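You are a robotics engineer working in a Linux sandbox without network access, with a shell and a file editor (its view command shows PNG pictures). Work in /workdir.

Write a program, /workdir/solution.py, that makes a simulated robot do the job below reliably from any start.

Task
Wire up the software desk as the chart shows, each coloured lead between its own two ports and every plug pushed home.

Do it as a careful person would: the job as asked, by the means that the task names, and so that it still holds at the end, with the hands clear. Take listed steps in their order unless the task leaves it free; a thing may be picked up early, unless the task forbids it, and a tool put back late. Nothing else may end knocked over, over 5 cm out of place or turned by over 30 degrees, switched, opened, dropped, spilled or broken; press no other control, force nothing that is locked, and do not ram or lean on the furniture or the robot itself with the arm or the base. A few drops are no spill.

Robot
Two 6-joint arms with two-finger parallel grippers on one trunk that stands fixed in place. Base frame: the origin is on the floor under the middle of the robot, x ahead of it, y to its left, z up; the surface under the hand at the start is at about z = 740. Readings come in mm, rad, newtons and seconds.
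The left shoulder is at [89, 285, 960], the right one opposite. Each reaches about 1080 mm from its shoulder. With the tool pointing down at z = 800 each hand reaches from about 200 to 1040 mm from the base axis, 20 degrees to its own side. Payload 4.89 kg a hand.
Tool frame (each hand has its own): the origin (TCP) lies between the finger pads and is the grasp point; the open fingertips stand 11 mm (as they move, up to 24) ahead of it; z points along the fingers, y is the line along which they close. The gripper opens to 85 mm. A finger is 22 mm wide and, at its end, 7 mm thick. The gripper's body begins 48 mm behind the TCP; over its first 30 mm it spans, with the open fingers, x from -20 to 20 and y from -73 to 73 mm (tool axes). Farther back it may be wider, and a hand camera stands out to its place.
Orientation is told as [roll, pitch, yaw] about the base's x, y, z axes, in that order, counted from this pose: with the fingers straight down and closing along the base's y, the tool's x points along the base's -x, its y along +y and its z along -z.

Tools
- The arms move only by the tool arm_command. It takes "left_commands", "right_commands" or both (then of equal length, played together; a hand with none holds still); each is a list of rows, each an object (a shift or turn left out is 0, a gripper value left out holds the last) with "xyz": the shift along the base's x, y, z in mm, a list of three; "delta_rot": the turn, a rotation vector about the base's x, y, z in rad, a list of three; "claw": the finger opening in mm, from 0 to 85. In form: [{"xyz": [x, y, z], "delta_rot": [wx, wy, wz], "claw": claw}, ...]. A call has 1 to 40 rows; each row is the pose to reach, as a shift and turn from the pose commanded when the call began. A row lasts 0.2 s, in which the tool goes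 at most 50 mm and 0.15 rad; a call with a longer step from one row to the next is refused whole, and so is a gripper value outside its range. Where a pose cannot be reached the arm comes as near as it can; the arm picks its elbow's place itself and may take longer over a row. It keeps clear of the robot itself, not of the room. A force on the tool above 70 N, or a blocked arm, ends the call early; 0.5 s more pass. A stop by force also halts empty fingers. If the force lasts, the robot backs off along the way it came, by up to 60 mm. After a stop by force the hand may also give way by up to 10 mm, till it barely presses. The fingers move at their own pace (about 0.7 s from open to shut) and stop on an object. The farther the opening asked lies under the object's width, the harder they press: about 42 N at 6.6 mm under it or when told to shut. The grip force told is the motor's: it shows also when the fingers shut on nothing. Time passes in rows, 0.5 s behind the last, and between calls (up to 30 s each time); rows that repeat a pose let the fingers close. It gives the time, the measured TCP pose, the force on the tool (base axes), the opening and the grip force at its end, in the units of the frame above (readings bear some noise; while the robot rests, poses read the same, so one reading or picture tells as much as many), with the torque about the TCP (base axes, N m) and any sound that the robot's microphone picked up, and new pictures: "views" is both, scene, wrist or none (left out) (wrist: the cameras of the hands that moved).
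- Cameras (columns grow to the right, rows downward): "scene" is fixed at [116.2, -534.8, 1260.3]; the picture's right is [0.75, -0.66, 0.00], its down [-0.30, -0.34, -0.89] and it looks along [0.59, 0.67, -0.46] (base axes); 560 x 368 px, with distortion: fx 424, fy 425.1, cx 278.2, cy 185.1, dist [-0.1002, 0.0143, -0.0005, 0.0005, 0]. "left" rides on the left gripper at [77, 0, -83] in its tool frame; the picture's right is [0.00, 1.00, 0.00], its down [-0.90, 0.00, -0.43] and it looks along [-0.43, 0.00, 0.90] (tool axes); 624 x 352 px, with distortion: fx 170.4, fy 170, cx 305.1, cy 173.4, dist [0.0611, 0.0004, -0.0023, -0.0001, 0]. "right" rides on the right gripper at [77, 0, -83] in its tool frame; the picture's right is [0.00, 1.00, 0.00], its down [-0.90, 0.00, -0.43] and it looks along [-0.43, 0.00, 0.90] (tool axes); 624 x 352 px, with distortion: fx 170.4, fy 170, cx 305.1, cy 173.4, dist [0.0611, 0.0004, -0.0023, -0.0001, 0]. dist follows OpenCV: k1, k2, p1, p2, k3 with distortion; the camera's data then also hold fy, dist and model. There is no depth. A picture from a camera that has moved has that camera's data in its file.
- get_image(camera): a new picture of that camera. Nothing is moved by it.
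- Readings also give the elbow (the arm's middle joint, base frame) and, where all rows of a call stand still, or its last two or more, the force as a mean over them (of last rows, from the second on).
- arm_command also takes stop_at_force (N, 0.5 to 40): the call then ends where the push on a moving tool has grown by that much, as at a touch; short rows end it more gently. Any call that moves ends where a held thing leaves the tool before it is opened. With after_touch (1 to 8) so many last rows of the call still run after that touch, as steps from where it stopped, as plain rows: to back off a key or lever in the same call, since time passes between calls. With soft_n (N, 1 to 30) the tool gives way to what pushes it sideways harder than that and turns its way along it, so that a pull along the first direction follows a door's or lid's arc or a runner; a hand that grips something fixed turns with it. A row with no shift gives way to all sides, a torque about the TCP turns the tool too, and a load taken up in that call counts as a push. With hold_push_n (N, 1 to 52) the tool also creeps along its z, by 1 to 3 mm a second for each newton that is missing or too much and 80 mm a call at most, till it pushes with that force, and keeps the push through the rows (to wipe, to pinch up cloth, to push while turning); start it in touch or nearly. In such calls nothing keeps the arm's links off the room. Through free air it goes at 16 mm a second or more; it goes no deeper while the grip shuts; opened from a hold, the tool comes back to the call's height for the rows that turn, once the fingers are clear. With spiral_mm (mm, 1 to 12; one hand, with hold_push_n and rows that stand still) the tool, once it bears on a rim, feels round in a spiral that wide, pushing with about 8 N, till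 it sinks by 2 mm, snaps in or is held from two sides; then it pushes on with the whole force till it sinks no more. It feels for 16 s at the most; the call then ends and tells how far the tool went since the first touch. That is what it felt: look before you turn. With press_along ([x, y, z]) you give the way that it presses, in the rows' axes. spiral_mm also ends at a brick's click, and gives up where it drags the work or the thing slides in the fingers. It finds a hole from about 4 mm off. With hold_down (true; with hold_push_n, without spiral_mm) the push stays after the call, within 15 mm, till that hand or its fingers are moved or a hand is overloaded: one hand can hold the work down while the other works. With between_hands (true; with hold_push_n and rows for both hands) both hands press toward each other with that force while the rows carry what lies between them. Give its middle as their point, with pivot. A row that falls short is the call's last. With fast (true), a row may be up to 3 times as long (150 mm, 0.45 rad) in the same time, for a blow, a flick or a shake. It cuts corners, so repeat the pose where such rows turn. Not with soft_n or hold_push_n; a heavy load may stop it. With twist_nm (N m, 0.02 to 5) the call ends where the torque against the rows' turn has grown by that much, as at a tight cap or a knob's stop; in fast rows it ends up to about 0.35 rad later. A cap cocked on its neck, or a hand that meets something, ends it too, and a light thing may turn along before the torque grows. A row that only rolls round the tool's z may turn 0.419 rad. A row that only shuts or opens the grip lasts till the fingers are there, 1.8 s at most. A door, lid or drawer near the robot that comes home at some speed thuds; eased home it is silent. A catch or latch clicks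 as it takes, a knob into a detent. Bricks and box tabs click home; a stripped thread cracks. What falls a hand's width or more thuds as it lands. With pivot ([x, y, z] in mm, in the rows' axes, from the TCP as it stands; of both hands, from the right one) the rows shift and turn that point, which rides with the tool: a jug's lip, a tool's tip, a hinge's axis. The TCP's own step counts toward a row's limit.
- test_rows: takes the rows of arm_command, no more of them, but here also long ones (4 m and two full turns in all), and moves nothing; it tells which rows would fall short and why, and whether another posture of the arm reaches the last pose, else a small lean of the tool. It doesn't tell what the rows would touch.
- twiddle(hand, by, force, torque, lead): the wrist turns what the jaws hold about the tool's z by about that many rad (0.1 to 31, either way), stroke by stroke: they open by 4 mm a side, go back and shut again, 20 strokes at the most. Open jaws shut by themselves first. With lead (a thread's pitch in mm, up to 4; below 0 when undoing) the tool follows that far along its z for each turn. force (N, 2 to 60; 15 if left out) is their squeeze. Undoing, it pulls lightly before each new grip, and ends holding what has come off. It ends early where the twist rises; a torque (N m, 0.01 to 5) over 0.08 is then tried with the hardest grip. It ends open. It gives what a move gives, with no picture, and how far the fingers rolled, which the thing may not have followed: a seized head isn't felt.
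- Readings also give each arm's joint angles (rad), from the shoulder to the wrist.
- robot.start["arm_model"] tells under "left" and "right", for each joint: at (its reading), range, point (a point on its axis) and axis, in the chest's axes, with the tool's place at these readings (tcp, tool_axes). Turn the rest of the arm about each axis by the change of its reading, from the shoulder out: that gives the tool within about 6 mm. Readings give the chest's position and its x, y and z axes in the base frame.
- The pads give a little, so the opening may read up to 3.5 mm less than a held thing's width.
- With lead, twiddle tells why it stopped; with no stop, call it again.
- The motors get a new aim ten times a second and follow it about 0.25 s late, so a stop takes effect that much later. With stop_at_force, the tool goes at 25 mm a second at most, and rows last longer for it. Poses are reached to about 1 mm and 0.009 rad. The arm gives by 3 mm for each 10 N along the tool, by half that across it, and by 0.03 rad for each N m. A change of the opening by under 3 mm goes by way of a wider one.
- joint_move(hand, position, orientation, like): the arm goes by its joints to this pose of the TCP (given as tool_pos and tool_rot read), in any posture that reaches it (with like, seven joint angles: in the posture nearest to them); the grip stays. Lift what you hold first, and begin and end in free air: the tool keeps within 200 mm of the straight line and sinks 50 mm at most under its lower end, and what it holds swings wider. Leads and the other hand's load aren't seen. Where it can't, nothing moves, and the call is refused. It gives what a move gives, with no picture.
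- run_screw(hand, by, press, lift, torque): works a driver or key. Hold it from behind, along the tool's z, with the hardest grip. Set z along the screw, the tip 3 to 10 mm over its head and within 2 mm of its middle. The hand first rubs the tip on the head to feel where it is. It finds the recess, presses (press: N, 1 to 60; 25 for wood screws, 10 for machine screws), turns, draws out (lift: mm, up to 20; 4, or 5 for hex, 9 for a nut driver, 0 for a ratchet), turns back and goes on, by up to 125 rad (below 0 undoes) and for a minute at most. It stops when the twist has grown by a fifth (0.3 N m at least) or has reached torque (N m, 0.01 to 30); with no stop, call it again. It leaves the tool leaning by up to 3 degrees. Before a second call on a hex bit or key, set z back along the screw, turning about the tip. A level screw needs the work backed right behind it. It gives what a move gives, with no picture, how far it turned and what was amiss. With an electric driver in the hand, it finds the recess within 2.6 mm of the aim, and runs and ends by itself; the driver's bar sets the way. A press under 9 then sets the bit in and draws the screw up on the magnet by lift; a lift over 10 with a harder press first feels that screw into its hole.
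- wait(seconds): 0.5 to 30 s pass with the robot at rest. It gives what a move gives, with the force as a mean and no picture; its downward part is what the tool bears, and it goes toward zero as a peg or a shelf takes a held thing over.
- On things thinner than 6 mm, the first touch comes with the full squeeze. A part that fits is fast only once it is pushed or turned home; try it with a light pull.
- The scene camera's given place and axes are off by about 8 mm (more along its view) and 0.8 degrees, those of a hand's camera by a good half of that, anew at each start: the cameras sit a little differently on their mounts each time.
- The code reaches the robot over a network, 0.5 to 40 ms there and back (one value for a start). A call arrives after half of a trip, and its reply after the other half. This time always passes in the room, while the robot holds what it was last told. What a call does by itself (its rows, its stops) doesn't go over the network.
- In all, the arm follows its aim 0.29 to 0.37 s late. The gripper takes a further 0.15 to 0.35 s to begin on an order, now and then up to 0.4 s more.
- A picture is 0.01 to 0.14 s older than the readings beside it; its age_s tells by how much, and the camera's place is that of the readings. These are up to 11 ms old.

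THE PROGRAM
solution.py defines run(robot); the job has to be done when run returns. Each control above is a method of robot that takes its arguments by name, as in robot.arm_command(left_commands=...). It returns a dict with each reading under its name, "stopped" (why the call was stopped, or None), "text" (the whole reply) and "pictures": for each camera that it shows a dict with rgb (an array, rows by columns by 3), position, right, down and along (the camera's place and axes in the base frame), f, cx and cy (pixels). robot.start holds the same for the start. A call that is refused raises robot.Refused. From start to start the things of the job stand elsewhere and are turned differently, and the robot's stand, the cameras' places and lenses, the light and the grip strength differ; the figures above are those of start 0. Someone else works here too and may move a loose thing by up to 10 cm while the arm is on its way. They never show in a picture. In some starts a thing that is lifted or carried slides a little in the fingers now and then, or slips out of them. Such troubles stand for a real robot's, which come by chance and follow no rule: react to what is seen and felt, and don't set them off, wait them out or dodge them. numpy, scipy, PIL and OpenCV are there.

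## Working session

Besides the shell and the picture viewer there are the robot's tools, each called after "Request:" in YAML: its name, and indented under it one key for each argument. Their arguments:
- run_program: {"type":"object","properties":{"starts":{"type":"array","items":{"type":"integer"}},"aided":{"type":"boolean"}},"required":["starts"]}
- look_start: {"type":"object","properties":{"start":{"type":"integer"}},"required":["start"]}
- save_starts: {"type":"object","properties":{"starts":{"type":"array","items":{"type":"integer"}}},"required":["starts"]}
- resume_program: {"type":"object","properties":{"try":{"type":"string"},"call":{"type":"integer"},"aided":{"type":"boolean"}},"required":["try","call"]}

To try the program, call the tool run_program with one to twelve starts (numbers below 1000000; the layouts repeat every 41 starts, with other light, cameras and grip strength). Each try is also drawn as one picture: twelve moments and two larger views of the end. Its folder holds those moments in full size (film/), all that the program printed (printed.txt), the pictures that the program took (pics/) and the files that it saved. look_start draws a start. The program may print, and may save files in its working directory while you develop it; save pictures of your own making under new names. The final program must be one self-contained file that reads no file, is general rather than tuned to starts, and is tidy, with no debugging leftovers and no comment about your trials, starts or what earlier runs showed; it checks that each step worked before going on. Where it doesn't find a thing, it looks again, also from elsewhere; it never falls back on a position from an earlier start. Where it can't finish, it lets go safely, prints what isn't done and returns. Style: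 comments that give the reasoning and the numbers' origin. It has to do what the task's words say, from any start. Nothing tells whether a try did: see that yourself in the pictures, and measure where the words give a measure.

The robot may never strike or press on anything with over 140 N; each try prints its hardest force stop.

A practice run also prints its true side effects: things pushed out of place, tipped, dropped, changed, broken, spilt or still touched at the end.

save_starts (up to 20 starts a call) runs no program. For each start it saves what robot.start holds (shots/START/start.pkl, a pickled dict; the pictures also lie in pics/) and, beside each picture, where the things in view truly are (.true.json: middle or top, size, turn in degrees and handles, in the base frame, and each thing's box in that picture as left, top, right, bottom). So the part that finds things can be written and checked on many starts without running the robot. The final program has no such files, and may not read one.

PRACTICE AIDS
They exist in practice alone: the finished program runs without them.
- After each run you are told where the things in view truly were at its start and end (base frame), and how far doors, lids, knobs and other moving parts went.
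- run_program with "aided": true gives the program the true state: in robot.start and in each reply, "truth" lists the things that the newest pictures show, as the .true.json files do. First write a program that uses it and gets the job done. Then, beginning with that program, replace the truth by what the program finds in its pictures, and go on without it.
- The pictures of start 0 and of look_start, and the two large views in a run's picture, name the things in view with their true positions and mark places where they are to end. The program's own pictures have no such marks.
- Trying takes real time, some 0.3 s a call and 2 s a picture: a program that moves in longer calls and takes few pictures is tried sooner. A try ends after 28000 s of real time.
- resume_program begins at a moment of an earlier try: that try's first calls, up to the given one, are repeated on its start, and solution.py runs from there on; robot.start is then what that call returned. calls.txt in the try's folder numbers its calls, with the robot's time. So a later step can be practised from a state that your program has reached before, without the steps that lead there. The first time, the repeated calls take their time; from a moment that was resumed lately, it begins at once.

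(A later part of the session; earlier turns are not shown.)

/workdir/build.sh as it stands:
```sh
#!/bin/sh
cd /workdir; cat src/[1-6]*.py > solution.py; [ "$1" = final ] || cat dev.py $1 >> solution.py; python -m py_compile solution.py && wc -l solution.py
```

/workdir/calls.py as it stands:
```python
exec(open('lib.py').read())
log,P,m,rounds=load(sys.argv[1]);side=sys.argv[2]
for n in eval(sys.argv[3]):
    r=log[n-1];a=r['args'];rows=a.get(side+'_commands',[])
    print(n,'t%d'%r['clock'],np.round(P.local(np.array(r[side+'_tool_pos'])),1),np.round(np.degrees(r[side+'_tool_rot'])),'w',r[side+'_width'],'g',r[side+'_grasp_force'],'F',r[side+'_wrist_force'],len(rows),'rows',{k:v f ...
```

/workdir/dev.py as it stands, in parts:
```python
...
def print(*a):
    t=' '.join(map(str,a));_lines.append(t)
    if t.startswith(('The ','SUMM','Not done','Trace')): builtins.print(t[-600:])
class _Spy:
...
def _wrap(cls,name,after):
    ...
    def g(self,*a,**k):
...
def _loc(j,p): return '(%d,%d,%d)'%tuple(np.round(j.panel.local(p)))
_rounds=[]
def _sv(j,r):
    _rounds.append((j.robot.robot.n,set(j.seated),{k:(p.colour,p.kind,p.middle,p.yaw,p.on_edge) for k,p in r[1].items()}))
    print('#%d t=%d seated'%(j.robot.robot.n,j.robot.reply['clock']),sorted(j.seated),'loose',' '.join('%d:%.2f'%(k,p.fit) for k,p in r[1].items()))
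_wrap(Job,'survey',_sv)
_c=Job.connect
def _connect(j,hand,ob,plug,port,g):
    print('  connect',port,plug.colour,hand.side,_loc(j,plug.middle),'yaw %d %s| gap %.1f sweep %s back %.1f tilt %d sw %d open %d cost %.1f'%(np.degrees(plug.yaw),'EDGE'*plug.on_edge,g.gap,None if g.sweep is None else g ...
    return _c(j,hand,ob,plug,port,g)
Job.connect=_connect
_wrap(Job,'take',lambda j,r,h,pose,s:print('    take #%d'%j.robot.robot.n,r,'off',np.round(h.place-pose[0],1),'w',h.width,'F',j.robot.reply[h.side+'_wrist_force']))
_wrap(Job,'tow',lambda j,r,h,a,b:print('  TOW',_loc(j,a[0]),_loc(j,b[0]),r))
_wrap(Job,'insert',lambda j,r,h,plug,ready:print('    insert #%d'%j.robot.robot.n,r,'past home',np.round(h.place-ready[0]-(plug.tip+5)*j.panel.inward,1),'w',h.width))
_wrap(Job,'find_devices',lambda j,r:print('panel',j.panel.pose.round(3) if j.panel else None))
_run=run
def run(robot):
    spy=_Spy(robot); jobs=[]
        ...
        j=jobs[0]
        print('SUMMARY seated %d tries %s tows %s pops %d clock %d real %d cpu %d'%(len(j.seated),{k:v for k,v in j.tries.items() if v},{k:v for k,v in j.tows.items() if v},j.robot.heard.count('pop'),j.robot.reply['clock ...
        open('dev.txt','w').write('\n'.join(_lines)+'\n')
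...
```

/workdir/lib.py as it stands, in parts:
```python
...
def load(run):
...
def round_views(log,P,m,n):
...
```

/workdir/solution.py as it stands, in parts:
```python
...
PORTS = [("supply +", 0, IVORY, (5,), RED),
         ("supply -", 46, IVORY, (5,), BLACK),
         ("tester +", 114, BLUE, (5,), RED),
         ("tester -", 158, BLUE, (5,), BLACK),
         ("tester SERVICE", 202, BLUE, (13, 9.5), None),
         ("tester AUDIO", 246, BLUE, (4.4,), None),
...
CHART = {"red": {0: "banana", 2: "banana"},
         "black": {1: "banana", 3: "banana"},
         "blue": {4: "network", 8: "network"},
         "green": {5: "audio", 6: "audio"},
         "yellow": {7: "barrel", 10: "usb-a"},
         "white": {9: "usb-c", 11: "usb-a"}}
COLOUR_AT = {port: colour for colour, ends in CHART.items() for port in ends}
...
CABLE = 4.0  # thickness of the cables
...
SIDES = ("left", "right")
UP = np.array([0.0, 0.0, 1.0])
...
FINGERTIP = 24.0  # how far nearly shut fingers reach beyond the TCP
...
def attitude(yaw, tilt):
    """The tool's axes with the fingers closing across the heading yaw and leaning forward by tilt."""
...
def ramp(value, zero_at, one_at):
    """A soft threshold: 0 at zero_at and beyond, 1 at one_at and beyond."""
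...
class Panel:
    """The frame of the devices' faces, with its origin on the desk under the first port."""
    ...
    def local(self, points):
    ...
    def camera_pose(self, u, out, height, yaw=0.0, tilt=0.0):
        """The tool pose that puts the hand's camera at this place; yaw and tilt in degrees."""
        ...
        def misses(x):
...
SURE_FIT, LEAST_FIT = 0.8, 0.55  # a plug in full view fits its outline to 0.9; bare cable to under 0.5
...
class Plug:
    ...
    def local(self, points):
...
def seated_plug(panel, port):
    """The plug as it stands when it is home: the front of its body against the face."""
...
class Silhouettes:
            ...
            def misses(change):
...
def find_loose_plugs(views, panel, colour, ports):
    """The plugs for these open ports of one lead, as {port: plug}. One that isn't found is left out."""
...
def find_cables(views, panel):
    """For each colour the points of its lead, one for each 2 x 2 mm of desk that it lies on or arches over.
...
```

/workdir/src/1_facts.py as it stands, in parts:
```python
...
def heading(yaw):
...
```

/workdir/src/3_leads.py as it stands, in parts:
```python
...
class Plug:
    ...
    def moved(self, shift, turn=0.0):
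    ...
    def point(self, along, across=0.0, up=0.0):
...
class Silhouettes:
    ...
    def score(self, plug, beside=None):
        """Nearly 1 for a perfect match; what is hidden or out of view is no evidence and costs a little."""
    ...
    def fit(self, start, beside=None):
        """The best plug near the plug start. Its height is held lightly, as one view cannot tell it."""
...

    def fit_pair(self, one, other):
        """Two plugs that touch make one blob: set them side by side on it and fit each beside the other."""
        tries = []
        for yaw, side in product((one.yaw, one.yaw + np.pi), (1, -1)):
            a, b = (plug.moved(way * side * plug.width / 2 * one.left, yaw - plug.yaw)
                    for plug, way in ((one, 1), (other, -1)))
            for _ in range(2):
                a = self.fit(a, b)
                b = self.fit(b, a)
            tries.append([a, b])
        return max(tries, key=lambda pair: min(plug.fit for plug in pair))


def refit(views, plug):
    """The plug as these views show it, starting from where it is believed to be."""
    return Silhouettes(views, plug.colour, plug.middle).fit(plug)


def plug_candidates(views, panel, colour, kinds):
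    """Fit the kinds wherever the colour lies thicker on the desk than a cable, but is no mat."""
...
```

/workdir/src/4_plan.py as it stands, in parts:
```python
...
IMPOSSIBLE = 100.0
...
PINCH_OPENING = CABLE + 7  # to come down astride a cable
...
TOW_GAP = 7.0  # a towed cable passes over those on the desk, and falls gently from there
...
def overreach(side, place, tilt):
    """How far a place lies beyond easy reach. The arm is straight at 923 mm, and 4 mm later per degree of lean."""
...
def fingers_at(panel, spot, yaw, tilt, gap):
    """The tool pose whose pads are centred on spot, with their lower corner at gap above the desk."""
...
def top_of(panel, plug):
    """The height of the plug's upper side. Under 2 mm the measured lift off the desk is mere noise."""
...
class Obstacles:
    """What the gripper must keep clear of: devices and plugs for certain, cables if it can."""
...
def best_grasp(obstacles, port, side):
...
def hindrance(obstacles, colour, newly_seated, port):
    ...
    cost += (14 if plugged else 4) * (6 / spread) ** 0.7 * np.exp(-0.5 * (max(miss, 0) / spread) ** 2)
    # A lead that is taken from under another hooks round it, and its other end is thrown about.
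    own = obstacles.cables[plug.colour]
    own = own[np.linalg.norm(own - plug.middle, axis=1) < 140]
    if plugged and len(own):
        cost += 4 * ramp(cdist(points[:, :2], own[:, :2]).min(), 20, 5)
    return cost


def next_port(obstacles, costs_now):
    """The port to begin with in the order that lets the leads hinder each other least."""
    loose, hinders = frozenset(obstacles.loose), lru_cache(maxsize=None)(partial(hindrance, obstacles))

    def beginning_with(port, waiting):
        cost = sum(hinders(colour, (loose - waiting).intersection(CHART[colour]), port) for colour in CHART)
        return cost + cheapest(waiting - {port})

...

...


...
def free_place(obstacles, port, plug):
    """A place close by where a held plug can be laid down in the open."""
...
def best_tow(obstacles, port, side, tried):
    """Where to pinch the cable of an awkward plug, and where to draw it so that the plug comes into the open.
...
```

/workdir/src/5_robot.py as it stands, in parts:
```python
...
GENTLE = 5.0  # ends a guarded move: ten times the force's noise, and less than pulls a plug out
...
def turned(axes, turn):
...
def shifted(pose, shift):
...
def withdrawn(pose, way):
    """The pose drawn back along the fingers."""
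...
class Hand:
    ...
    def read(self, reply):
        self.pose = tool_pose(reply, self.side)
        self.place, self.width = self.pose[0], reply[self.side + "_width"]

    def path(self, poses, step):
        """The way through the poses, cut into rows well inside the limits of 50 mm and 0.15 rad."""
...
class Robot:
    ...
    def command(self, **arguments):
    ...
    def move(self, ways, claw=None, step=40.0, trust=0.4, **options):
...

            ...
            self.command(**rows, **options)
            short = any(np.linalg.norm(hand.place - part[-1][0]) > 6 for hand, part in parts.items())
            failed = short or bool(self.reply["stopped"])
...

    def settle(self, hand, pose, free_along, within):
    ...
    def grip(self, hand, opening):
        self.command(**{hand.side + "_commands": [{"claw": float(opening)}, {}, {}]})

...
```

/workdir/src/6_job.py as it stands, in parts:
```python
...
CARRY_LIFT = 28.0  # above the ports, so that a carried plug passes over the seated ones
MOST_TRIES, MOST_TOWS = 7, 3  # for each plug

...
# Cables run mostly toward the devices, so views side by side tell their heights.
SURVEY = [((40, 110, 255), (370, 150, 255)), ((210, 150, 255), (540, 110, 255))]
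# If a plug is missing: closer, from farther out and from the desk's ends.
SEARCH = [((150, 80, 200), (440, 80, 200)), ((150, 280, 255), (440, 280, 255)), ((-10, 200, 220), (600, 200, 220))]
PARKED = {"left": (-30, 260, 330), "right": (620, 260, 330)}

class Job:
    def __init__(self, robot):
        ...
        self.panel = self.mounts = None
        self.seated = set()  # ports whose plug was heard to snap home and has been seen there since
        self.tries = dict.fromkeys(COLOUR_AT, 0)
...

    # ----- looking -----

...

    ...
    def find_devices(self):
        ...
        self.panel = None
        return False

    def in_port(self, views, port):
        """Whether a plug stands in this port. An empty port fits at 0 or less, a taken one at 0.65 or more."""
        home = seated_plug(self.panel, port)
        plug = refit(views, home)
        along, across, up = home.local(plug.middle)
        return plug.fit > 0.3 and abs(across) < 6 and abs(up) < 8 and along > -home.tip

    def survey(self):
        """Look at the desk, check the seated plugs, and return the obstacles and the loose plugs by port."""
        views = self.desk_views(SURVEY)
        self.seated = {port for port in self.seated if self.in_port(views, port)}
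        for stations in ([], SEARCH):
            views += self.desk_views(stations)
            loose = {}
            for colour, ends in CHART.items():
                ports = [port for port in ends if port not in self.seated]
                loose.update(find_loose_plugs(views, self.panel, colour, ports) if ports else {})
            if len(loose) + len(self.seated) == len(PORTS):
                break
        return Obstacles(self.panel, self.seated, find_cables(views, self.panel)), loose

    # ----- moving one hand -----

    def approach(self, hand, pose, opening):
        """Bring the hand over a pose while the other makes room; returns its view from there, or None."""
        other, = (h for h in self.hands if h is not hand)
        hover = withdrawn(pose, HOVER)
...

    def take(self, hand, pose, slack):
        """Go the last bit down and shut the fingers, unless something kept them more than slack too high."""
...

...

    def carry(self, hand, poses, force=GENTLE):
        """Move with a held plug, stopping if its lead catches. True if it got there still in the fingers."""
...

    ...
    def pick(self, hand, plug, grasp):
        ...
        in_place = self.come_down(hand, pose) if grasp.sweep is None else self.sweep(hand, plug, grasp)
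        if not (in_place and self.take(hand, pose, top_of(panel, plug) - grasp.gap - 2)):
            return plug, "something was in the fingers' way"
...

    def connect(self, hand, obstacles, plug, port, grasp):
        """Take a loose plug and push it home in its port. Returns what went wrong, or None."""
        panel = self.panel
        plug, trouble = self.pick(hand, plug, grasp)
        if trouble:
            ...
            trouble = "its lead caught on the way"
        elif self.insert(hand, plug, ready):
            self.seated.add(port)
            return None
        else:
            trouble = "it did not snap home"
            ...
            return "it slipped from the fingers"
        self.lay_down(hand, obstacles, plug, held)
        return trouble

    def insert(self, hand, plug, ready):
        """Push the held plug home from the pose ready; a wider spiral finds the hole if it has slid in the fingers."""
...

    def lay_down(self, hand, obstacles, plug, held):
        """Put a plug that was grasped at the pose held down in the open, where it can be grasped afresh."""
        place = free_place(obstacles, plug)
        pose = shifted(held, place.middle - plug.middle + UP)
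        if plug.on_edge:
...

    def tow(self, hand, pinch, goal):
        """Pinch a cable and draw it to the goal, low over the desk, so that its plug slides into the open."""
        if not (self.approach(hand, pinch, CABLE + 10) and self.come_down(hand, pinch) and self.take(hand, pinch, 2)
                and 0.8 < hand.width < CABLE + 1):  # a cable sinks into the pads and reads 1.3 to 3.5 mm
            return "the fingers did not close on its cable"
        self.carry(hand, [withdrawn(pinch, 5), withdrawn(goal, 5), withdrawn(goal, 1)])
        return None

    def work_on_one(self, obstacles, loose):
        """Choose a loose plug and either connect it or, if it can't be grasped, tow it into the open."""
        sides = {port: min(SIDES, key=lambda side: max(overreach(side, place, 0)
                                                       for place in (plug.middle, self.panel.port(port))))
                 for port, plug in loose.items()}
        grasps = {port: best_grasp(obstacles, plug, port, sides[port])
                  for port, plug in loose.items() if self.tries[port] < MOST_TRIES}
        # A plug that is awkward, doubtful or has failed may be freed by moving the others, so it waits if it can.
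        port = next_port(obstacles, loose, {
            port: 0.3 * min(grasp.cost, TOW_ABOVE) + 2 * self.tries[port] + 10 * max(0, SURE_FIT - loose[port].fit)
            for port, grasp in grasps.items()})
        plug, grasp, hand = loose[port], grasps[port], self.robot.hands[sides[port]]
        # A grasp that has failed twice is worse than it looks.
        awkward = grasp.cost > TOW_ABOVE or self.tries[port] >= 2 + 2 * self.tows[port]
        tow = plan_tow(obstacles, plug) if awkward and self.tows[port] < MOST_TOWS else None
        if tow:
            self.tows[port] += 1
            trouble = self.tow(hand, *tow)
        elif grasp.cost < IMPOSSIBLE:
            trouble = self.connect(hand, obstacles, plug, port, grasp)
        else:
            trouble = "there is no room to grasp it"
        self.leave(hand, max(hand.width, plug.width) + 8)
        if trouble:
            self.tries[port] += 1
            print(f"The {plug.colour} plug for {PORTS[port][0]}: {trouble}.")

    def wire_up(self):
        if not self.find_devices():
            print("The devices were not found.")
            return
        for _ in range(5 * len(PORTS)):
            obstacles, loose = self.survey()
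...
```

View /workdir/v/a.png

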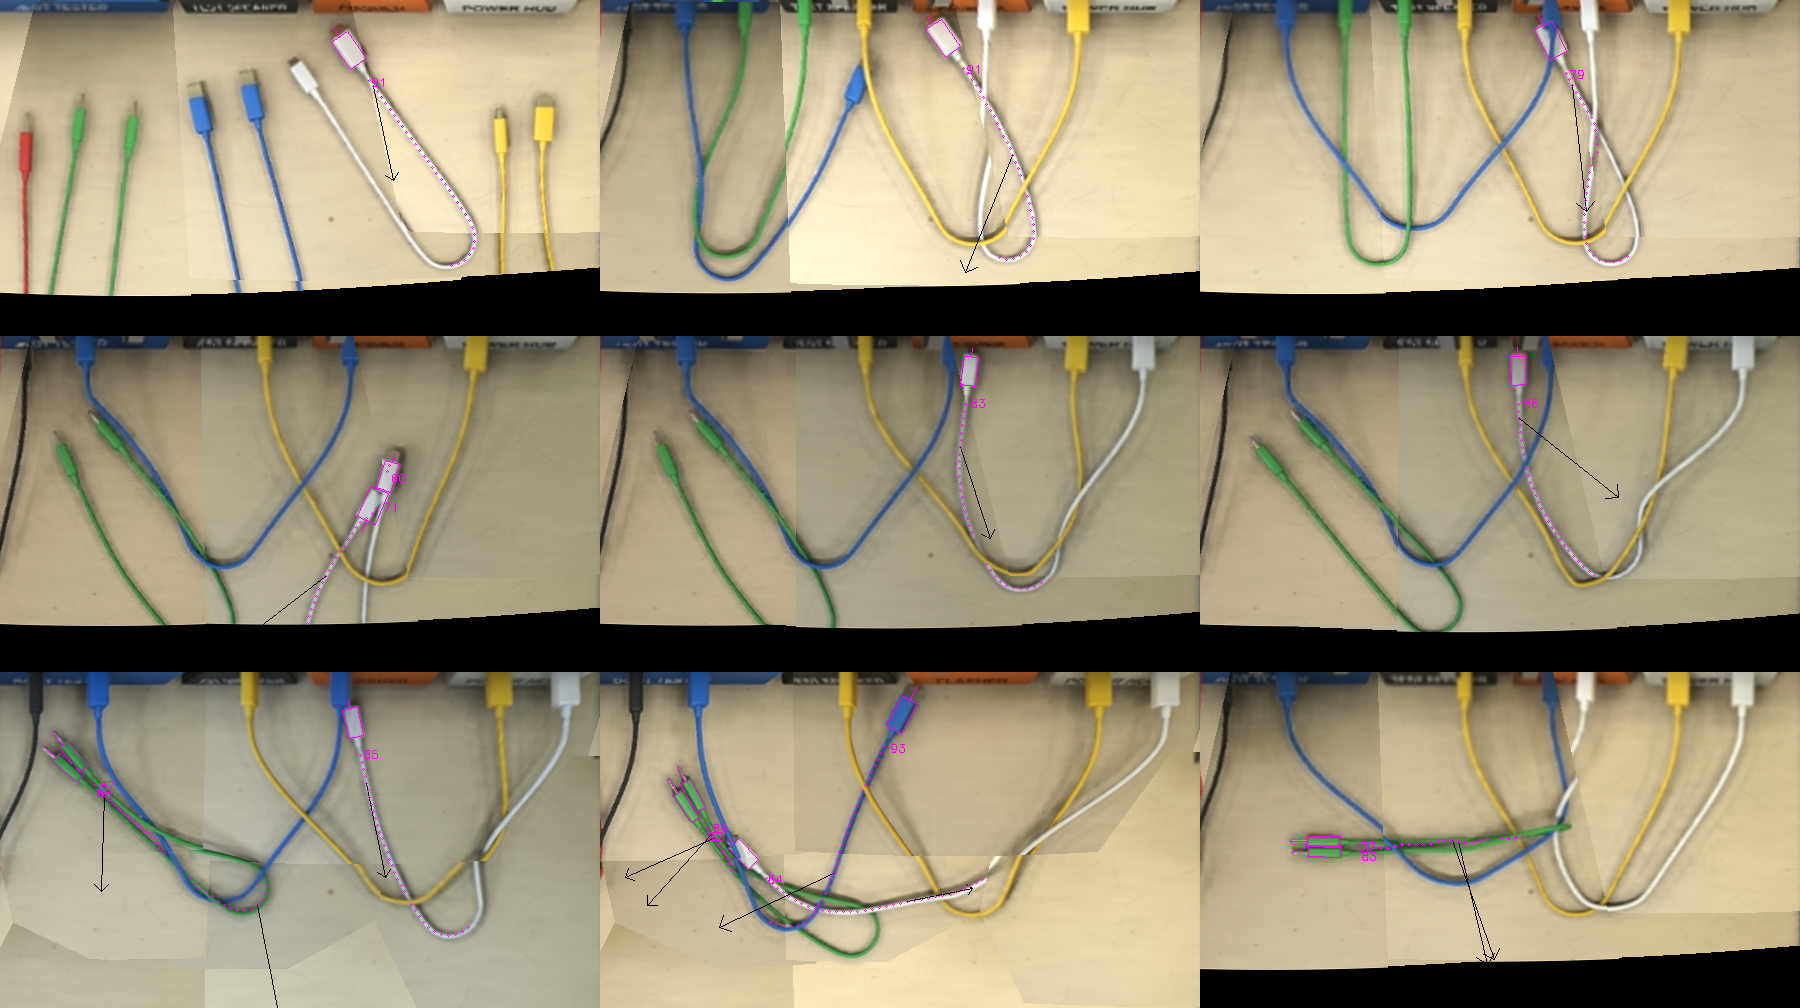

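```bash
cd /workdir && python - <<'E'
p='src/4_plan.py';s=open(p).read()
old=s[s.index("    # A lead that is taken from under another hooks round it"):s.index("def next_port(")]
new='''    own = obstacles.cables[plug.colour]
    if not len(own):
        return cost
    # A lead that is taken from under another hooks round it, and its other end is thrown about.
    near = own[np.linalg.norm(own - plug.middle, axis=1) < 140]
    cost += 4 * bool(plugged) * ramp(cdist(points[:, :2], near[:, :2]).min(initial=np.inf), 20, 5)
    # Crossed leads are often interlocked: the first to be moved drags the other, and may push its plugs together.
    if cdist(obstacles.cables[colour][:, :2], own[:, :2]).min(initial=np.inf) < 5:
        travel = sum(np.linalg.norm(panel.port(end) - loose[end].middle) for end in newly_seated)
        cost += travel * (0.03 if all(end in loose for end in CHART[plug.colour]) else 0.01)
    return cost


'''
s=s.replace(old,new);open(p,'w').write(s)

p='src/5_robot.py';s=open(p).read()
s=s.replace("part[-1][0]) > 6 for","part[-1][0]) > 10 for")
s=s.replace('''        self.place, self.width = self.pose[0], reply[self.side + "_width"]
''','''        self.place, self.width = self.pose[0], reply[self.side + "_width"]
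        self.force = np.array(reply[self.side + "_wrist_force"], float)
''')
s=s.replace('[{"claw": float(opening)}, {}, {}]','[{"claw": float(min(opening, 85))}, {}, {}]')
open(p,'w').write(s)

p='src/6_job.py';s=open(p).read()
s=s.replace("MOST_TRIES, MOST_TOWS = 7, 3  # for each plug","MOST_TRIES = 12  # grasps and tows for each plug")
a=s.index("SURVEY = ");b=s.index("PARKED =")
s=s[:a]+'''SURVEY = [((150, 280, 255), (440, 280, 255)), ((40, 110, 255), (370, 150, 255)), ((210, 150, 255), (540, 110, 255))]
# If a plug is missing: closer, and from the desk's ends.
SEARCH = [((150, 80, 200), (440, 80, 200)), ((-10, 200, 220), (600, 200, 220))]
'''+s[b:]
a=s.index("        self.seated = set()");b=s.index("    # ----- looking")
s=s[:a]+'''        self.placed = set()  # ports where a plug was left, and has been seen ever since
        self.latched = set()  # those of them whose plug is known to be home
        self.pops = 0  # how many of the pops heard have been looked into
        self.tries = dict.fromkeys(COLOUR_AT, 0)
        self.misses = dict.fromkeys(COLOUR_AT, 0)  # failed grasps since the plug was last towed
        self.pinched = []  # where cables were pinched, so that a tow that didn't help isn't repeated

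'''+s[b:]
a=s.index("    def survey(self):");b=s.index("    # ----- moving one hand")
s=s[:a]+'''    def survey(self):
        """Look at the desk, check the placed plugs, and find the loose plugs and the cables."""
        views = self.desk_views(SURVEY)
        gone = {port for port in self.placed if not self.in_port(views, port)}
        pops = self.robot.heard.count("pop")
        if pops - self.pops > len(gone & self.latched):
            self.latched = set()  # one has come loose but still hangs in its port, which pictures can't tell
        self.placed, self.latched, self.pops = self.placed - gone, self.latched - gone, pops
        for stations in ([], SEARCH):
            views += self.desk_views(stations)
            loose = {}
            for colour, ends in CHART.items():
                ports = [port for port in ends if port not in self.placed]
                loose.update(find_loose_plugs(views, self.panel, colour, ports) if ports else {})
            if sum(plug.fit > LEAST_FIT for plug in loose.values()) + len(self.placed) == len(PORTS):
                break
        return Obstacles(self.panel, self.placed, loose, find_cables(views, self.panel))

'''+s[b:]
a=s.index("    def take(self");b=s.index("    def carry(self")
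s=s[:a]+'''    def take(self, hand, pose, width, slack):
        """Go the last bit down and shut the fingers, unless something kept them more than slack too high."""
        for last in (False, True):
            if not self.robot.move({hand: [pose]}, step=2.5, trust=0.0, stop_at_force=GENTLE):
                hand.aim = hand.pose  # they have landed on a cable, and shall not press on it
            if last or hand.place[2] - pose[0][2] < 1.5:
                break
            self.robot.grip(hand, width + 2)  # closer together they may slip off it
        if hand.place[2] - pose[0][2] > slack:
            return False
        self.robot.grip(hand, 0)
        return True

    def leave(self, hand, opening):
        """Open the fingers just enough and draw them out along their length, then up to travel height."""
        self.robot.grip(hand, opening)
        clear = withdrawn(hand.aim, 45)
        upright = attitude(np.arctan2(-clear[1][0, 1], clear[1][1, 1]), 0.0)
        poses = [clear, (np.append(clear[0][:2], max(clear[0][2], self.panel.desk_z + TRAVEL_HEIGHT)), upright)]
        for _ in range(4):
            if self.robot.move({hand: poses}, step=15, stop_at_force=GENTLE):
                return
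            # A taut cable clings to a finger. It drops off once the hand goes a little the way it pulls.
            pull = np.append(hand.force[:2], 0)
            give = 20 * pull / max(np.linalg.norm(pull), 2.0)
            self.robot.move({hand: [shifted(hand.pose, give)]}, step=5, stop_at_force=GENTLE)
            poses = [(np.append(hand.place[:2], poses[-1][0][2]), upright)]

'''+s[b:]
s=s.replace("self.take(hand, pose, top_of(panel, plug) - grasp.gap - 2)","self.take(hand, pose, plug.width, top_of(panel, plug) - grasp.gap - 2)")
s=s.replace('''    def connect(self, hand, obstacles, plug, port, grasp):''','''    def connect(self, hand, obstacles, port, grasp):''').replace("plug, trouble = self.pick(hand, plug, grasp)","plug, trouble = self.pick(hand, obstacles.loose[port], grasp)")
s=s.replace('''        elif self.insert(hand, plug, ready):
            self.seated.add(port)
            return None
''','''        elif self.insert(hand, plug, port, ready):
            return None
''').replace("self.lay_down(hand, obstacles, plug, held)","self.lay_down(hand, plug, held, free_place(obstacles, port, plug))")
s=s.replace("def insert(self, hand, plug, ready):","def insert(self, hand, plug, port, ready):")
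s=s.replace('''            return False
        for spiral in (4, 9):
            robot.settle(hand, ready, inward, 0.5)
            if robot.push(hand, inward, spiral):
                return True
''','''            return False
        self.placed.add(port)  # even if it slips from the fingers it may stay there, which the next look will tell
        for spiral in (4, 9):
            robot.settle(hand, ready, inward, 0.5)
            if robot.push(hand, inward, spiral):
                self.latched.add(port)
                return True
''')
s=s.replace('''    def lay_down(self, hand, obstacles, plug, held):
        """Put a plug that was grasped at the pose held down in the open, where it can be grasped afresh."""
        place = free_place(obstacles, plug)
''','''    def lay_down(self, hand, plug, held, place):
        """Put a plug that was grasped at the pose held down at another place, where it can be grasped afresh."""
''')
a=s.index("    def tow(self");
s=s[:a]+'''    def tow(self, hand, pinch, goal):
        """Pinch a cable and draw it to the goal, low over the desk, so that its plug slides into the open."""
        self.pinched.append(pinch[0] - FINGERTIP * UP)
        # A cable sinks into the pads and reads 1.3 to 3.5 mm; two cables read twice that.
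        if not (self.approach(hand, pinch, PINCH_OPENING) and self.come_down(hand, pinch)
                and self.take(hand, pinch, CABLE, 2) and 0.8 < hand.width < 2 * CABLE + 1):
            return "the fingers did not close on its cable"
        self.carry(hand, [withdrawn(pinch, TOW_GAP), goal])
        return None

    def press_home(self, hand, port):
        """Grasp a plug that stands in its port but may not be latched, push it, and try it with a light pull."""
        panel, plug = self.panel, seated_plug(self.panel, port)
        axes = attitude(panel.yaw, np.radians(15))
        pose = panel.port(port) - 20 * panel.inward - (FINGERTIP - 12) * axes[:, 2], axes
        if not (self.approach(hand, pose, plug.width + 10) and self.come_down(hand, withdrawn(pose, 8))
                and self.take(hand, pose, plug.width, 4)):
            return "something was in the fingers' way"
        if abs(hand.width - plug.width) > 2:
            self.placed.discard(port)
            return f"the fingers closed on {hand.width} mm at its port"
        if not self.robot.push(hand, panel.inward, 2):
            home = hand.pose
            if self.robot.move({hand: [shifted(home, -8 * panel.inward)]}, step=0.5, stop_at_force=GENTLE - 2):
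                return None if self.insert(hand, plug, port, shifted(home, -(plug.tip + 5) * panel.inward)) else "it did not snap home"
            self.robot.push(hand, panel.inward, 2)
        self.latched.add(port)
        return None

    def hand_for(self, *places):
        return min(self.hands, key=lambda hand: max(overreach(hand.side, place, 0) for place in places))

    def work_on(self, obstacles, port):
        """Take one step toward connecting this port. Returns the hand that was used, and what went wrong or None."""
        if port in self.placed:
            hand = self.hand_for(self.panel.port(port))
            return hand, self.press_home(hand, port)
        plug = obstacles.loose[port]
        hand = self.hand_for(plug.middle, self.panel.port(port))
        grasp = best_grasp(obstacles, port, hand.side)
        # A grasp that has failed is worse than it looks, and a plug that is hardly seen can't be grasped at all.
        grasp_cost = grasp.cost + 5 * self.misses[port] if plug.fit > LEAST_FIT else IMPOSSIBLE
        tow_cost, pinch, goal = best_tow(obstacles, port, hand.side, self.pinched)
        if pinch and tow_cost + 7 < grasp_cost:
            trouble = self.tow(hand, pinch, goal)
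            self.misses[port] *= bool(trouble)
        elif grasp_cost < IMPOSSIBLE:
            trouble = self.connect(hand, obstacles, port, grasp)
            self.misses[port] += bool(trouble)
        else:
            trouble = "there is no room to grasp it"
        return hand, trouble

    def wire_up(self):
        if not self.find_devices():
            print("The devices were not found.")
            return
        while True:
            obstacles = self.survey()
            # A plug that is doubtful or has failed may be freed by moving the others, so it waits if it can.
            delays = {port: 2 * self.misses[port] + 0.5 * self.tries[port] + 10 * max(0, SURE_FIT - plug.fit)
                      for port, plug in obstacles.loose.items() if self.tries[port] < MOST_TRIES}
            unsure = [port for port in self.placed - self.latched if self.tries[port] < MOST_TRIES]
            if not delays and not unsure:
                return
            port = min(unsure) if unsure else next_port(obstacles, delays)
            self.tries[port] += 1
            hand, trouble = self.work_on(obstacles, port)
            self.leave(hand, hand.width + 8)
            if trouble:
                print(f"The {COLOUR_AT[port]} plug for {PORTS[port][0]}: {trouble}.")

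    def finish(self):
        if self.panel:
            self.look([self.panel.camera_pose(*PARKED[side]) for side in SIDES])
        missing = [f"{COLOUR_AT[port]} to {PORTS[port][0]}" for port in sorted(set(COLOUR_AT) - self.latched)]
        print("Not done: " + ", ".join(missing) + "." if missing else "All twelve plugs are home.")


def run(robot):
    job = Job(robot)
    job.wire_up()
    job.finish()
'''
open(p,'w').write(s)

p='dev.py';s=open(p).read()
a=s.index("def _sv(");b=s.index("_wrap(Job,'find_devices'")
s=s[:a]+'''def _sv(j,r):
    _rounds.append((j.robot.robot.n,set(j.placed),{k:(p.colour,p.kind,p.middle,p.yaw,p.on_edge) for k,p in r.loose.items()}))
    print('#%d r%d t=%d seated'%(j.robot.robot.n,len(_rounds)-1,j.robot.reply['clock']),sorted(j.placed),'loose',' '.join('%d:%.2f'%(k,p.fit) for k,p in r.loose.items()))
_wrap(Job,'survey',_sv)
_c=Job.connect
def _connect(j,hand,ob,port,g):
    plug=ob.loose[port]
    print('  connect',port,plug.colour,hand.side,_loc(j,plug.middle),'yaw %d %s| gap %.1f sweep %s back %.1f tilt %d sw %d open %d cost %.1f'%(np.degrees(plug.yaw),'EDGE'*plug.on_edge,g.gap,None if g.sweep is None else g.sweep[:2].round(),g.back,round(np.degrees(g.tilt)),round(np.degrees(g.swivel)),g.opening,g.cost))
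    return _c(j,hand,ob,port,g)
Job.connect=_connect
_wrap(Job,'take',lambda j,r,h,pose,w,s:print('    take #%d'%j.robot.robot.n,r,'off',np.round(h.place-pose[0],1),'w',h.width,'F',j.robot.reply[h.side+'_wrist_force']))
_wrap(Job,'tow',lambda j,r,h,a,b,*c:print('  TOW',_loc(j,a[0]),_loc(j,b[0]),r))
_wrap(Job,'press_home',lambda j,r,h,p:print('  PRESS',p,r))
_wrap(Job,'insert',lambda j,r,h,plug,port,ready:print('    insert #%d'%j.robot.robot.n,r,'past home',np.round(h.place-ready[0]-(plug.tip+5)*j.panel.inward,1),'w',h.width))
'''+s[b:]
s=s.replace("'SUMMARY seated %d tries %s tows %s pops %d clock %d real %d cpu %d'%(len(j.seated),{k:v for k,v in j.tries.items() if v},{k:v for k,v in j.tows.items() if v},","'SUMMARY seated %d tries %s tows %d pops %d clock %d real %d cpu %d'%(len(j.latched),{k:v for k,v in j.tries.items() if v>1},len(j.pinched),")
s=s.replace("if t.startswith(('The ','SUMM','Not done','Trace'))","if t.startswith(('The ','SUMM','Not done','Trace','X'))")
open(p,'w').write(s)
E
cat > mkexp.py <<'E'
# mkexp.py RUN round body.py : solution.py that resumes with that round's knowledge and runs body(job)
import sys,pickle,subprocess,numpy as np
log,pose,m,rounds=pickle.load(open(f'runs/{sys.argv[1]}/log.pkl','rb'));n,seated,_=rounds[int(sys.argv[2])]
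body=open(sys.argv[3]).read() if len(sys.argv)>3 else 'def body(j): j.wire_up(); j.finish()\n'
open('exp.py','w').write(f'''
{body}
def _run(robot):
    j=Job(robot);j.panel=Panel(*{np.array(pose).tolist()});j.mounts={{k:np.array(v) for k,v in {dict((k,v.tolist()) for k,v in m.items())}.items()}}
    j.placed=set({sorted(seated)});j.latched=set(j.placed);j.find_devices=lambda:True
    body(j)
''')
subprocess.call(['./build.sh','exp.py']);print('resume at call',n)
E
cat > e1.py <<'E'
def show(j,h,t): print('X',t,'#%d'%j.robot.robot.n,np.round(j.panel.local(h.place),1),h.force,h.width,j.robot.heard[-2:])
def body(j):
    P=j.panel;R=j.robot
    ob=j.survey();a,b=ob.loose[5],ob.loose[6]
    print('X',_loc(j,a.middle),_loc(j,b.middle))
    h=R.hands['left'];away=a.left*np.sign((a.middle-b.middle)@a.left)
    spot=a.middle+away*(7-a.width/2+2)
    pose=fingers_at(P,spot,a.yaw,0.0,a.height-1.0)
    j.approach(h,pose,0);j.come_down(h,pose);show(j,h,'above')
    R.move({h:[withdrawn(pose,-2)]},step=1,trust=0,stop_at_force=2);show(j,h,'touch')
    R.command(left_commands=[{}]*2+[{'xyz':(away*k*3.0).tolist()} for k in range(1,11)],hold_push_n=3);h.aim=h.pose;show(j,h,'dragged')
    j.leave(h,0)
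    ob=j.survey();print('X',[(k,_loc(j,p.middle),round(np.degrees(p.yaw))) for k,p in ob.loose.items()])
    # retention of a latched plug
    for port in (2,7):
        h=j.hand_for(P.port(port));print('X press',j.press_home(h,port));show(j,h,'pressed')
        home=h.pose
        for k in range(1,8):
            R.move({h:[shifted(home,-k*0.8*P.inward)]},step=1,trust=0);show(j,h,'pull')
            if 'pop' in R.heard[-1:]: break
        print('X',R.push(h,P.inward,2));j.leave(h,h.width+8)
    j.survey()
E
python mkexp.py 009_start16 9 e1.py
```

```text
1409 solution.py
resume at call 173
```

Request:
resume_program:
  try: "009_start16"
  call: 173

```text
start 16: the program ran to its end; ended at 738 s after 54 calls; force stops 0; side effects: none; picture: runs/010_start16/film.png
truly, at the start (base frame, mm): red patch lead middle [730.0, 21.0, 743.0]; red banana plug middle [836.0, 88.0, 745.0], turned -68.0 degrees; red banana plug middle [852.0, 47.0, 745.0], turned -68.0 degrees; black patch lead middle [679.0, 225.0, 743.0]; black banana plug middle [803.0, 207.0, 745.0], turned -108.0 degrees; black banana plug middle [790.0, 165.0, 745.0], turned -108.0 degrees; blue patch lead middle [713.0, -80.0, 745.0]; blue network plug middle [829.0, -133.0, 745.0], turned -122.0 degrees; blue network plug middle [790.0, -174.0, 745.0], turned -127.0 degrees; green patch lead middle [734.0, -47.0, 744.0]; green audio plug middle [850.0, 2.0, 744.0], turned -80.0 degrees; green audio plug middle [856.0, -43.0, 745.0], turned -72.0 degrees; yellow patch lead middle [719.0, -422.0, 742.0]; yellow barrel plug middle [834.0, -393.0, 745.0], turned -79.0 degrees; yellow usb plug middle [842.0, -436.0, 744.0], turned -79.0 degrees; white patch lead middle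 [696.0, -246.0, 742.0]
truly, at the end (base frame, mm): red patch lead middle [754.0, 115.0, 756.0]; red banana plug middle [872.0, 187.0, 772.0], turned -90.0 degrees; red banana plug middle [872.0, 73.0, 772.0], turned -89.0 degrees; black patch lead middle [753.0, 95.0, 758.0]; black banana plug middle [872.0, 141.0, 772.0], turned -90.0 degrees; black banana plug middle [872.0, 29.0, 772.0], turned -90.0 degrees; blue patch lead middle [766.0, -124.0, 756.0]; blue network plug middle [872.0, -15.0, 772.0], turned -90.0 degrees; blue network plug middle [872.0, -229.0, 772.0], turned -91.0 degrees; green patch lead middle [744.0, -88.0, 747.0]; green audio plug middle [812.0, 11.0, 744.0], turned -38.0 degrees; green audio plug middle [825.0, 3.0, 745.0], turned -50.0 degrees; yellow patch lead middle [763.0, -271.0, 759.0]; yellow barrel plug middle [871.0, -165.0, 772.0], turned -90.0 degrees; yellow usb plug middle [870.0, -343.0, 772.0], turned -88.0 degrees; white patch lead middle [750.0, -314.0, 750.0]
X (185,70,4) (190,62,7)
X above #6 [182.1  73.3  46.4] [-0.2  0.   0.3] 0.1 []
X touch #7 [182.7  73.   32.6] [0.8 0.3 0.2] 0.1 []
X dragged #8 [163.1  95.9  25.2] [-0.4  0.3 -0.5] 0.1 []
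X [(5, '(185,66,5)', 92), (6, '(189,76,6)', 68), (9, '(423,31,5)', 13)]
X press None
X pressed #23 [114.   23.1  43.7] [-7.2 -6.3  9.3] 9.9 []
X pull #24 [114.2  23.1  43.7] [-6.3 -4.6  7.5] 9.9 []
X pull #25 [114.1  23.2  43.6] [-3.2 -6.5  6.6] 9.9 []
X pull #26 [114.1  23.3  43.4] [ 1.4 -7.2  7.3] 9.9 []
X pull #27 [114.1  23.3  43.4] [ 1.2 -7.7  6.8] 9.9 []
X pull #28 [114.1  23.4  43.3] [ 6.2 -7.4  6.3] 9.9 []
X pull #29 [114.2  23.4  43.2] [ 7.5 -6.9  6.5] 9.9 []
X pull #30 [113.9  24.1  43.4] [ 7.9 -7.5  5.8] 9.9 []
X False
X press None
X pressed #41 [352.1  23.2  43.2] [-6.7 -4.2  1.4] 10.1 []
X pull #42 [351.9  23.3  43. ] [-4.7 -5.4  0.1] 10.1 []
X pull #43 [352.   23.3  43. ] [-2.4 -2.6  1.5] 10.1 []
X pull #44 [351.9  23.3  43. ] [ 0.3 -3.9 -0.2] 10.1 []
X pull #45 [352.   23.4  42.9] [ 1.4 -2.5  1.6] 10.1 []
X pull #46 [352.   23.4  42.9] [ 4.3 -3.3  0. ] 10.1 []
X pull #47 [352.   23.6  42.9] [ 7.2 -2.9  0.4] 10.1 []
X pull #48 [352.   23.6  42.9] [ 8.7 -1.9 -0.3] 10.1 []
X False
SUMMARY seated 9 tries {} tows 0 pops 0 clock 737 real 236 cpu 25
```

```bash
cd /workdir && python z3.py "[('010_start16',0,'green',195,70,45),('010_start16',1,'green',195,70,45)]"; python - <<'E'
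exec(open('lib.py').read())
log,P,m,rounds=load('010_start16')
for i in (1,):
    vs=round_views(log,P,m,rounds[i][0])
    print([(np.round(P.local(p.middle)).astype(int).tolist(),p.kind,round(np.degrees(p.yaw)),round(p.fit,2)) for p in plug_candidates(vs,P,'green',['audio']*2)])
E
python calls.py 010_start16 left "range(5,12)"
```

```text
[([186, 69, 5], 'audio', 84, np.float64(0.26)), ([185, 66, 5], 'audio', 92, np.float64(0.41)), ([189, 76, 6], 'audio', 68, np.float64(0.41))]
5 t533 [181.8  73.8  81.8] [ 0.  0. 50.] w 0.1 g 33.0 F [0.2, -0.5, 0.2] 5 rows {'views': 'wrist'} []  []
6 t536 [182.1  73.3  46.4] [-0.  0. 50.] w 0.1 g 33.4 F [-0.2, 0.0, 0.3] 9 rows {'stop_at_force': 5.0} []  []
7 t540 [182.7  73.   32.6] [-0.  0. 50.] w 0.1 g 33.3 F [0.8, 0.3, 0.2] 18 rows {'stop_at_force': 2} [] stopped in row 17 (left hand): the force on the to []
8 t543 [163.1  95.9  25.2] [-0.  0. 50.] w 0.1 g 32.9 F [-0.4, 0.3, -0.5] 12 rows {'hold_push_n': 3} []  []
9 t544 [163.2  96.   25. ] [-0.  0. 50.] w 0.1 g 33.0 F [0.3, 0.0, -0.7] 3 rows {} [0.0]  []
10 t551 [163.3  96.  155. ] [-0.  0. 50.] w 0.1 g 32.6 F [-1.2, -0.1, -0.7] 10 rows {'stop_at_force': 5.0} []  []
11 t553 [149.7 203.3 172.5] [ 0. -0. -0.] w 0.1 g 33.3 F [-0.1, -0.1, 0.8] 9 rows {'views': 'wrist'} []  []
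```

View /workdir/v/a.png

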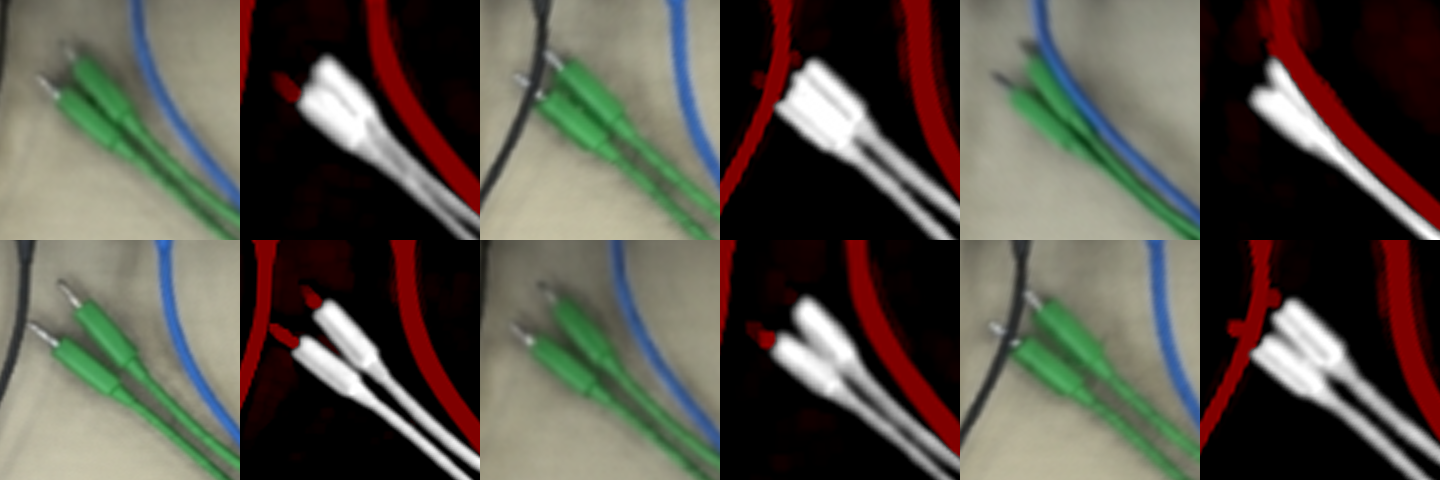

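```bash
cd /workdir && python - <<'E'
p='src/3_leads.py';s=open(p).read()
a=s.index("    def fit_pair(");b=s.index("def refit(")
s=s[:a]+'''    def fit_pair(self, one, other):
        """Two plugs close together make one blob: set them side by side on it and fit each beside the other."""
        starts = [[plug.moved(way * (plug.width / 2 + 1) * heading(yaw + np.pi / 2), yaw - plug.yaw)
                   for plug, way in ((one, side), (other, -side))]
                  for yaw, side in product(np.radians(np.arange(0, 360, 15)), (1, -1)[:1 + (one.kind != other.kind)])]
        pairs = []
        for a, b in sorted(starts, key=lambda pair: -self.score(*pair) - self.score(*pair[::-1]))[:4]:
            for _ in range(2):
                a = self.fit(a, b)
                b = self.fit(b, a)
            pairs.append([a, b])
        return max(pairs, key=lambda pair: min(plug.fit for plug in pair))


'''+s[b:]
open(p,'w').write(s)
E
python t8.py "[('010_start16',[0,1]),('009_start2',[8,11,12]),('009_start16',[4]),('009_start12',[10,11])]"
cat > e1.py <<'E'
def show(j,h,t): print('X',t,'#%d'%j.robot.robot.n,np.round(j.panel.local(h.place),1),h.force,h.width,j.robot.heard[-2:])
def see(j):
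    ob=j.survey();print('X',[(k,_loc(j,p.middle),round(np.degrees(p.yaw)),round(float(p.fit),2)) for k,p in ob.loose.items()]);return ob
def body(j):
    P=j.panel;R=j.robot
    ob=see(j);a,b=ob.loose[5],ob.loose[6]
    h=R.hands['left']
    pose=fingers_at(P,(a.middle+b.middle)/2,(a.yaw+b.yaw)/2,0.0,a.height-1.0)
    j.approach(h,pose,0);j.come_down(h,pose);show(j,h,'above')
    R.move({h:[withdrawn(pose,-2)]},step=1,trust=0,stop_at_force=3);show(j,h,'touch')
    R.command(left_commands=[{'claw':35}]+[{}]*4);h.aim=h.pose;show(j,h,'opened')
    j.leave(h,35)
    ob=see(j);a=ob.loose[5]
    pose=fingers_at(P,a.middle,a.yaw,0.0,a.height-1.0)
    j.approach(h,pose,0);j.come_down(h,pose);show(j,h,'above')
    R.move({h:[withdrawn(pose,-2)]},step=1,trust=0,stop_at_force=3);show(j,h,'touch')
    R.command(left_commands=[{}]*2+[{'xyz':(-a.ahead*k*2.0).tolist()} for k in range(1,6)],hold_push_n=3);h.aim=h.pose;show(j,h,'dragged')
    R.command(left_commands=[{'xyz':(-a.ahead*k*2.0).tolist()} for k in range(1,6)],hold_push_n=3);h.aim=h.pose;show(j,h,'dragged')
    j.leave(h,0);see(j)
E
python mkexp.py 009_start16 9 e1.py
```

```text
t16 0 6 5:85 6:80(189,61,6|42) 9:85 3.7s
t16 1 10 5:85 6:87 9:85 4.3s
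rt2 8 10 8:93 5:82(201,101,4|34) 6:84(207,92,4|28) 9:84(249,141,5|43) 6.5s
rt2 11 4 5:83(232,130,4|88) 6:83(233,139,5|89) 2.1s
rt2 12 10 5:86 6:77(233,146,5|88) 2.5s
t16 4 10 1:90 3:90 5:85 6:86 7:91 10:88 9:91 11:89 8.0s
t12 10 4 5:93 6:87 9:37(446,120,9|140) 11:64(452,108,8|-30) 7.6s
t12 11 10 5:93 6:88 9:39(436,136,1|-77) 11:77(451,106,9|-20) 6.4s
1407 solution.py
resume at call 173
```

Request:
resume_program:
  try: "009_start16"
  call: 173

```text
start 16: the program ran to its end; ended at 588 s after 25 calls; force stops 0; side effects: none; picture: runs/011_start16/film.png
truly, at the start (base frame, mm): red patch lead middle [730.0, 21.0, 743.0]; red banana plug middle [836.0, 88.0, 745.0], turned -68.0 degrees; red banana plug middle [852.0, 47.0, 745.0], turned -68.0 degrees; black patch lead middle [679.0, 225.0, 743.0]; black banana plug middle [803.0, 207.0, 745.0], turned -108.0 degrees; black banana plug middle [790.0, 165.0, 745.0], turned -108.0 degrees; blue patch lead middle [713.0, -80.0, 745.0]; blue network plug middle [829.0, -133.0, 745.0], turned -122.0 degrees; blue network plug middle [790.0, -174.0, 745.0], turned -127.0 degrees; green patch lead middle [734.0, -47.0, 744.0]; green audio plug middle [850.0, 2.0, 744.0], turned -80.0 degrees; green audio plug middle [856.0, -43.0, 745.0], turned -72.0 degrees; yellow patch lead middle [719.0, -422.0, 742.0]; yellow barrel plug middle [834.0, -393.0, 745.0], turned -79.0 degrees; yellow usb plug middle [842.0, -436.0, 744.0], turned -79.0 degrees; white patch lead middle [696.0, -246.0, 742.0]
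truly, at the end (base frame, mm): red patch lead middle [754.0, 115.0, 756.0]; red banana plug middle [872.0, 187.0, 772.0], turned -90.0 degrees; red banana plug middle [872.0, 73.0, 772.0], turned -90.0 degrees; black patch lead middle [753.0, 94.0, 758.0]; black banana plug middle [872.0, 141.0, 772.0], turned -90.0 degrees; black banana plug middle [872.0, 29.0, 772.0], turned -90.0 degrees; blue patch lead middle [767.0, -130.0, 755.0]; blue network plug middle [872.0, -15.0, 772.0], turned -87.0 degrees; blue network plug middle [872.0, -229.0, 772.0], turned -91.0 degrees; green patch lead middle [744.0, -99.0, 746.0]; green audio plug middle [806.0, -1.0, 744.0], turned -38.0 degrees; green audio plug middle [824.0, -1.0, 745.0], turned -41.0 degrees; yellow patch lead middle [763.0, -271.0, 759.0]; yellow barrel plug middle [871.0, -165.0, 772.0], turned -90.0 degrees; yellow usb plug middle [870.0, -343.0, 773.0], turned -89.0 degrees; white patch lead middle [750.0, -314.0, 751.0]
X [(5, '(185,70,4)', 50, 0.86), (6, '(190,62,7)', 43, 0.8), (9, '(423,31,5)', 13, 0.86)]
X above #7 [187.   65.6  45.9] [0.6 0.6 0.4] 0.1 []
X touch #8 [187.   66.1  32.8] [-0.2  0.5  1.7] 0.1 []
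X opened #9 [187.2  67.2  32.3] [-2.1  0.4  0.2] 34.7 []
X [(5, '(186,72,4)', 51, 0.88), (6, '(194,60,6)', 51, 0.88), (9, '(423,32,5)', 13, 0.86)]
X above #17 [186.   71.8  46.1] [-0.3  0.2 -0.1] 0.2 []
X touch #18 [186.4  71.2  33. ] [ 1.  -0.1  1.4] 0.2 []
X dragged #19 [193.   76.5  32.6] [1.6 0.4 5.1] 0.2 []
X dragged #20 [201.3  83.8  32.8] [0.5 0.9 1.8] 0.2 []
X [(5, '(194,77,4)', 50, 0.84), (6, '(194,62,7)', 50, 0.88), (9, '(423,31,5)', 13, 0.87)]
SUMMARY seated 9 tries {} tows 0 pops 0 clock 587 real 73 cpu 14
```

```bash
cd /workdir && cat > e1.py <<'E'
def show(j,h,t): print('X',t,'#%d'%j.robot.robot.n,np.round(j.panel.local(h.place),1),h.force,h.width,j.robot.heard[-2:])
def see(j):
    ob=j.survey();print('X',[(k,_loc(j,p.middle),round(np.degrees(p.yaw)),round(float(p.fit),2)) for k,p in ob.loose.items()]);return ob
def body(j):
    P=j.panel;R=j.robot
    ob=see(j);a,b=ob.loose[5],ob.loose[6]
    h=R.hands['left'];side=np.sign((a.middle-b.middle)@a.left);yaw=(a.yaw+b.yaw)/2
    away=side*heading(yaw+np.pi/2)
    spot=(a.point(-a.length/2-14)+b.point(-b.length/2-14))/2;spot[2]=P.desk_z+1
    axes=turned(attitude(yaw,np.radians(22)),-side*np.radians(30)*heading(yaw))
    corners=np.array([[x,y,24] for x in (-11,11) for y in (-7,7)])@axes.T;c=corners[corners[:,2].argmin()]
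    print('X',corners.round(1).tolist(),away.round(2))
    pose=spot-c,axes
    j.approach(h,pose,0);R.move({h:[shifted(pose,12*UP)]},step=5,stop_at_force=5);R.settle(h,shifted(pose,12*UP),UP,0.5);show(j,h,'above')
    R.move({h:[pose]},step=1.5,trust=0,stop_at_force=5);show(j,h,'touch');print('X',(h.place-pose[0]).round(1))
    R.move({h:[shifted(h.pose,35*away)]},step=4,trust=0,stop_at_force=8);show(j,h,'moved')
    j.leave(h,0);see(j)
E
python mkexp.py 009_start16 9 e1.py
```

```text
1405 solution.py
resume at call 173
```

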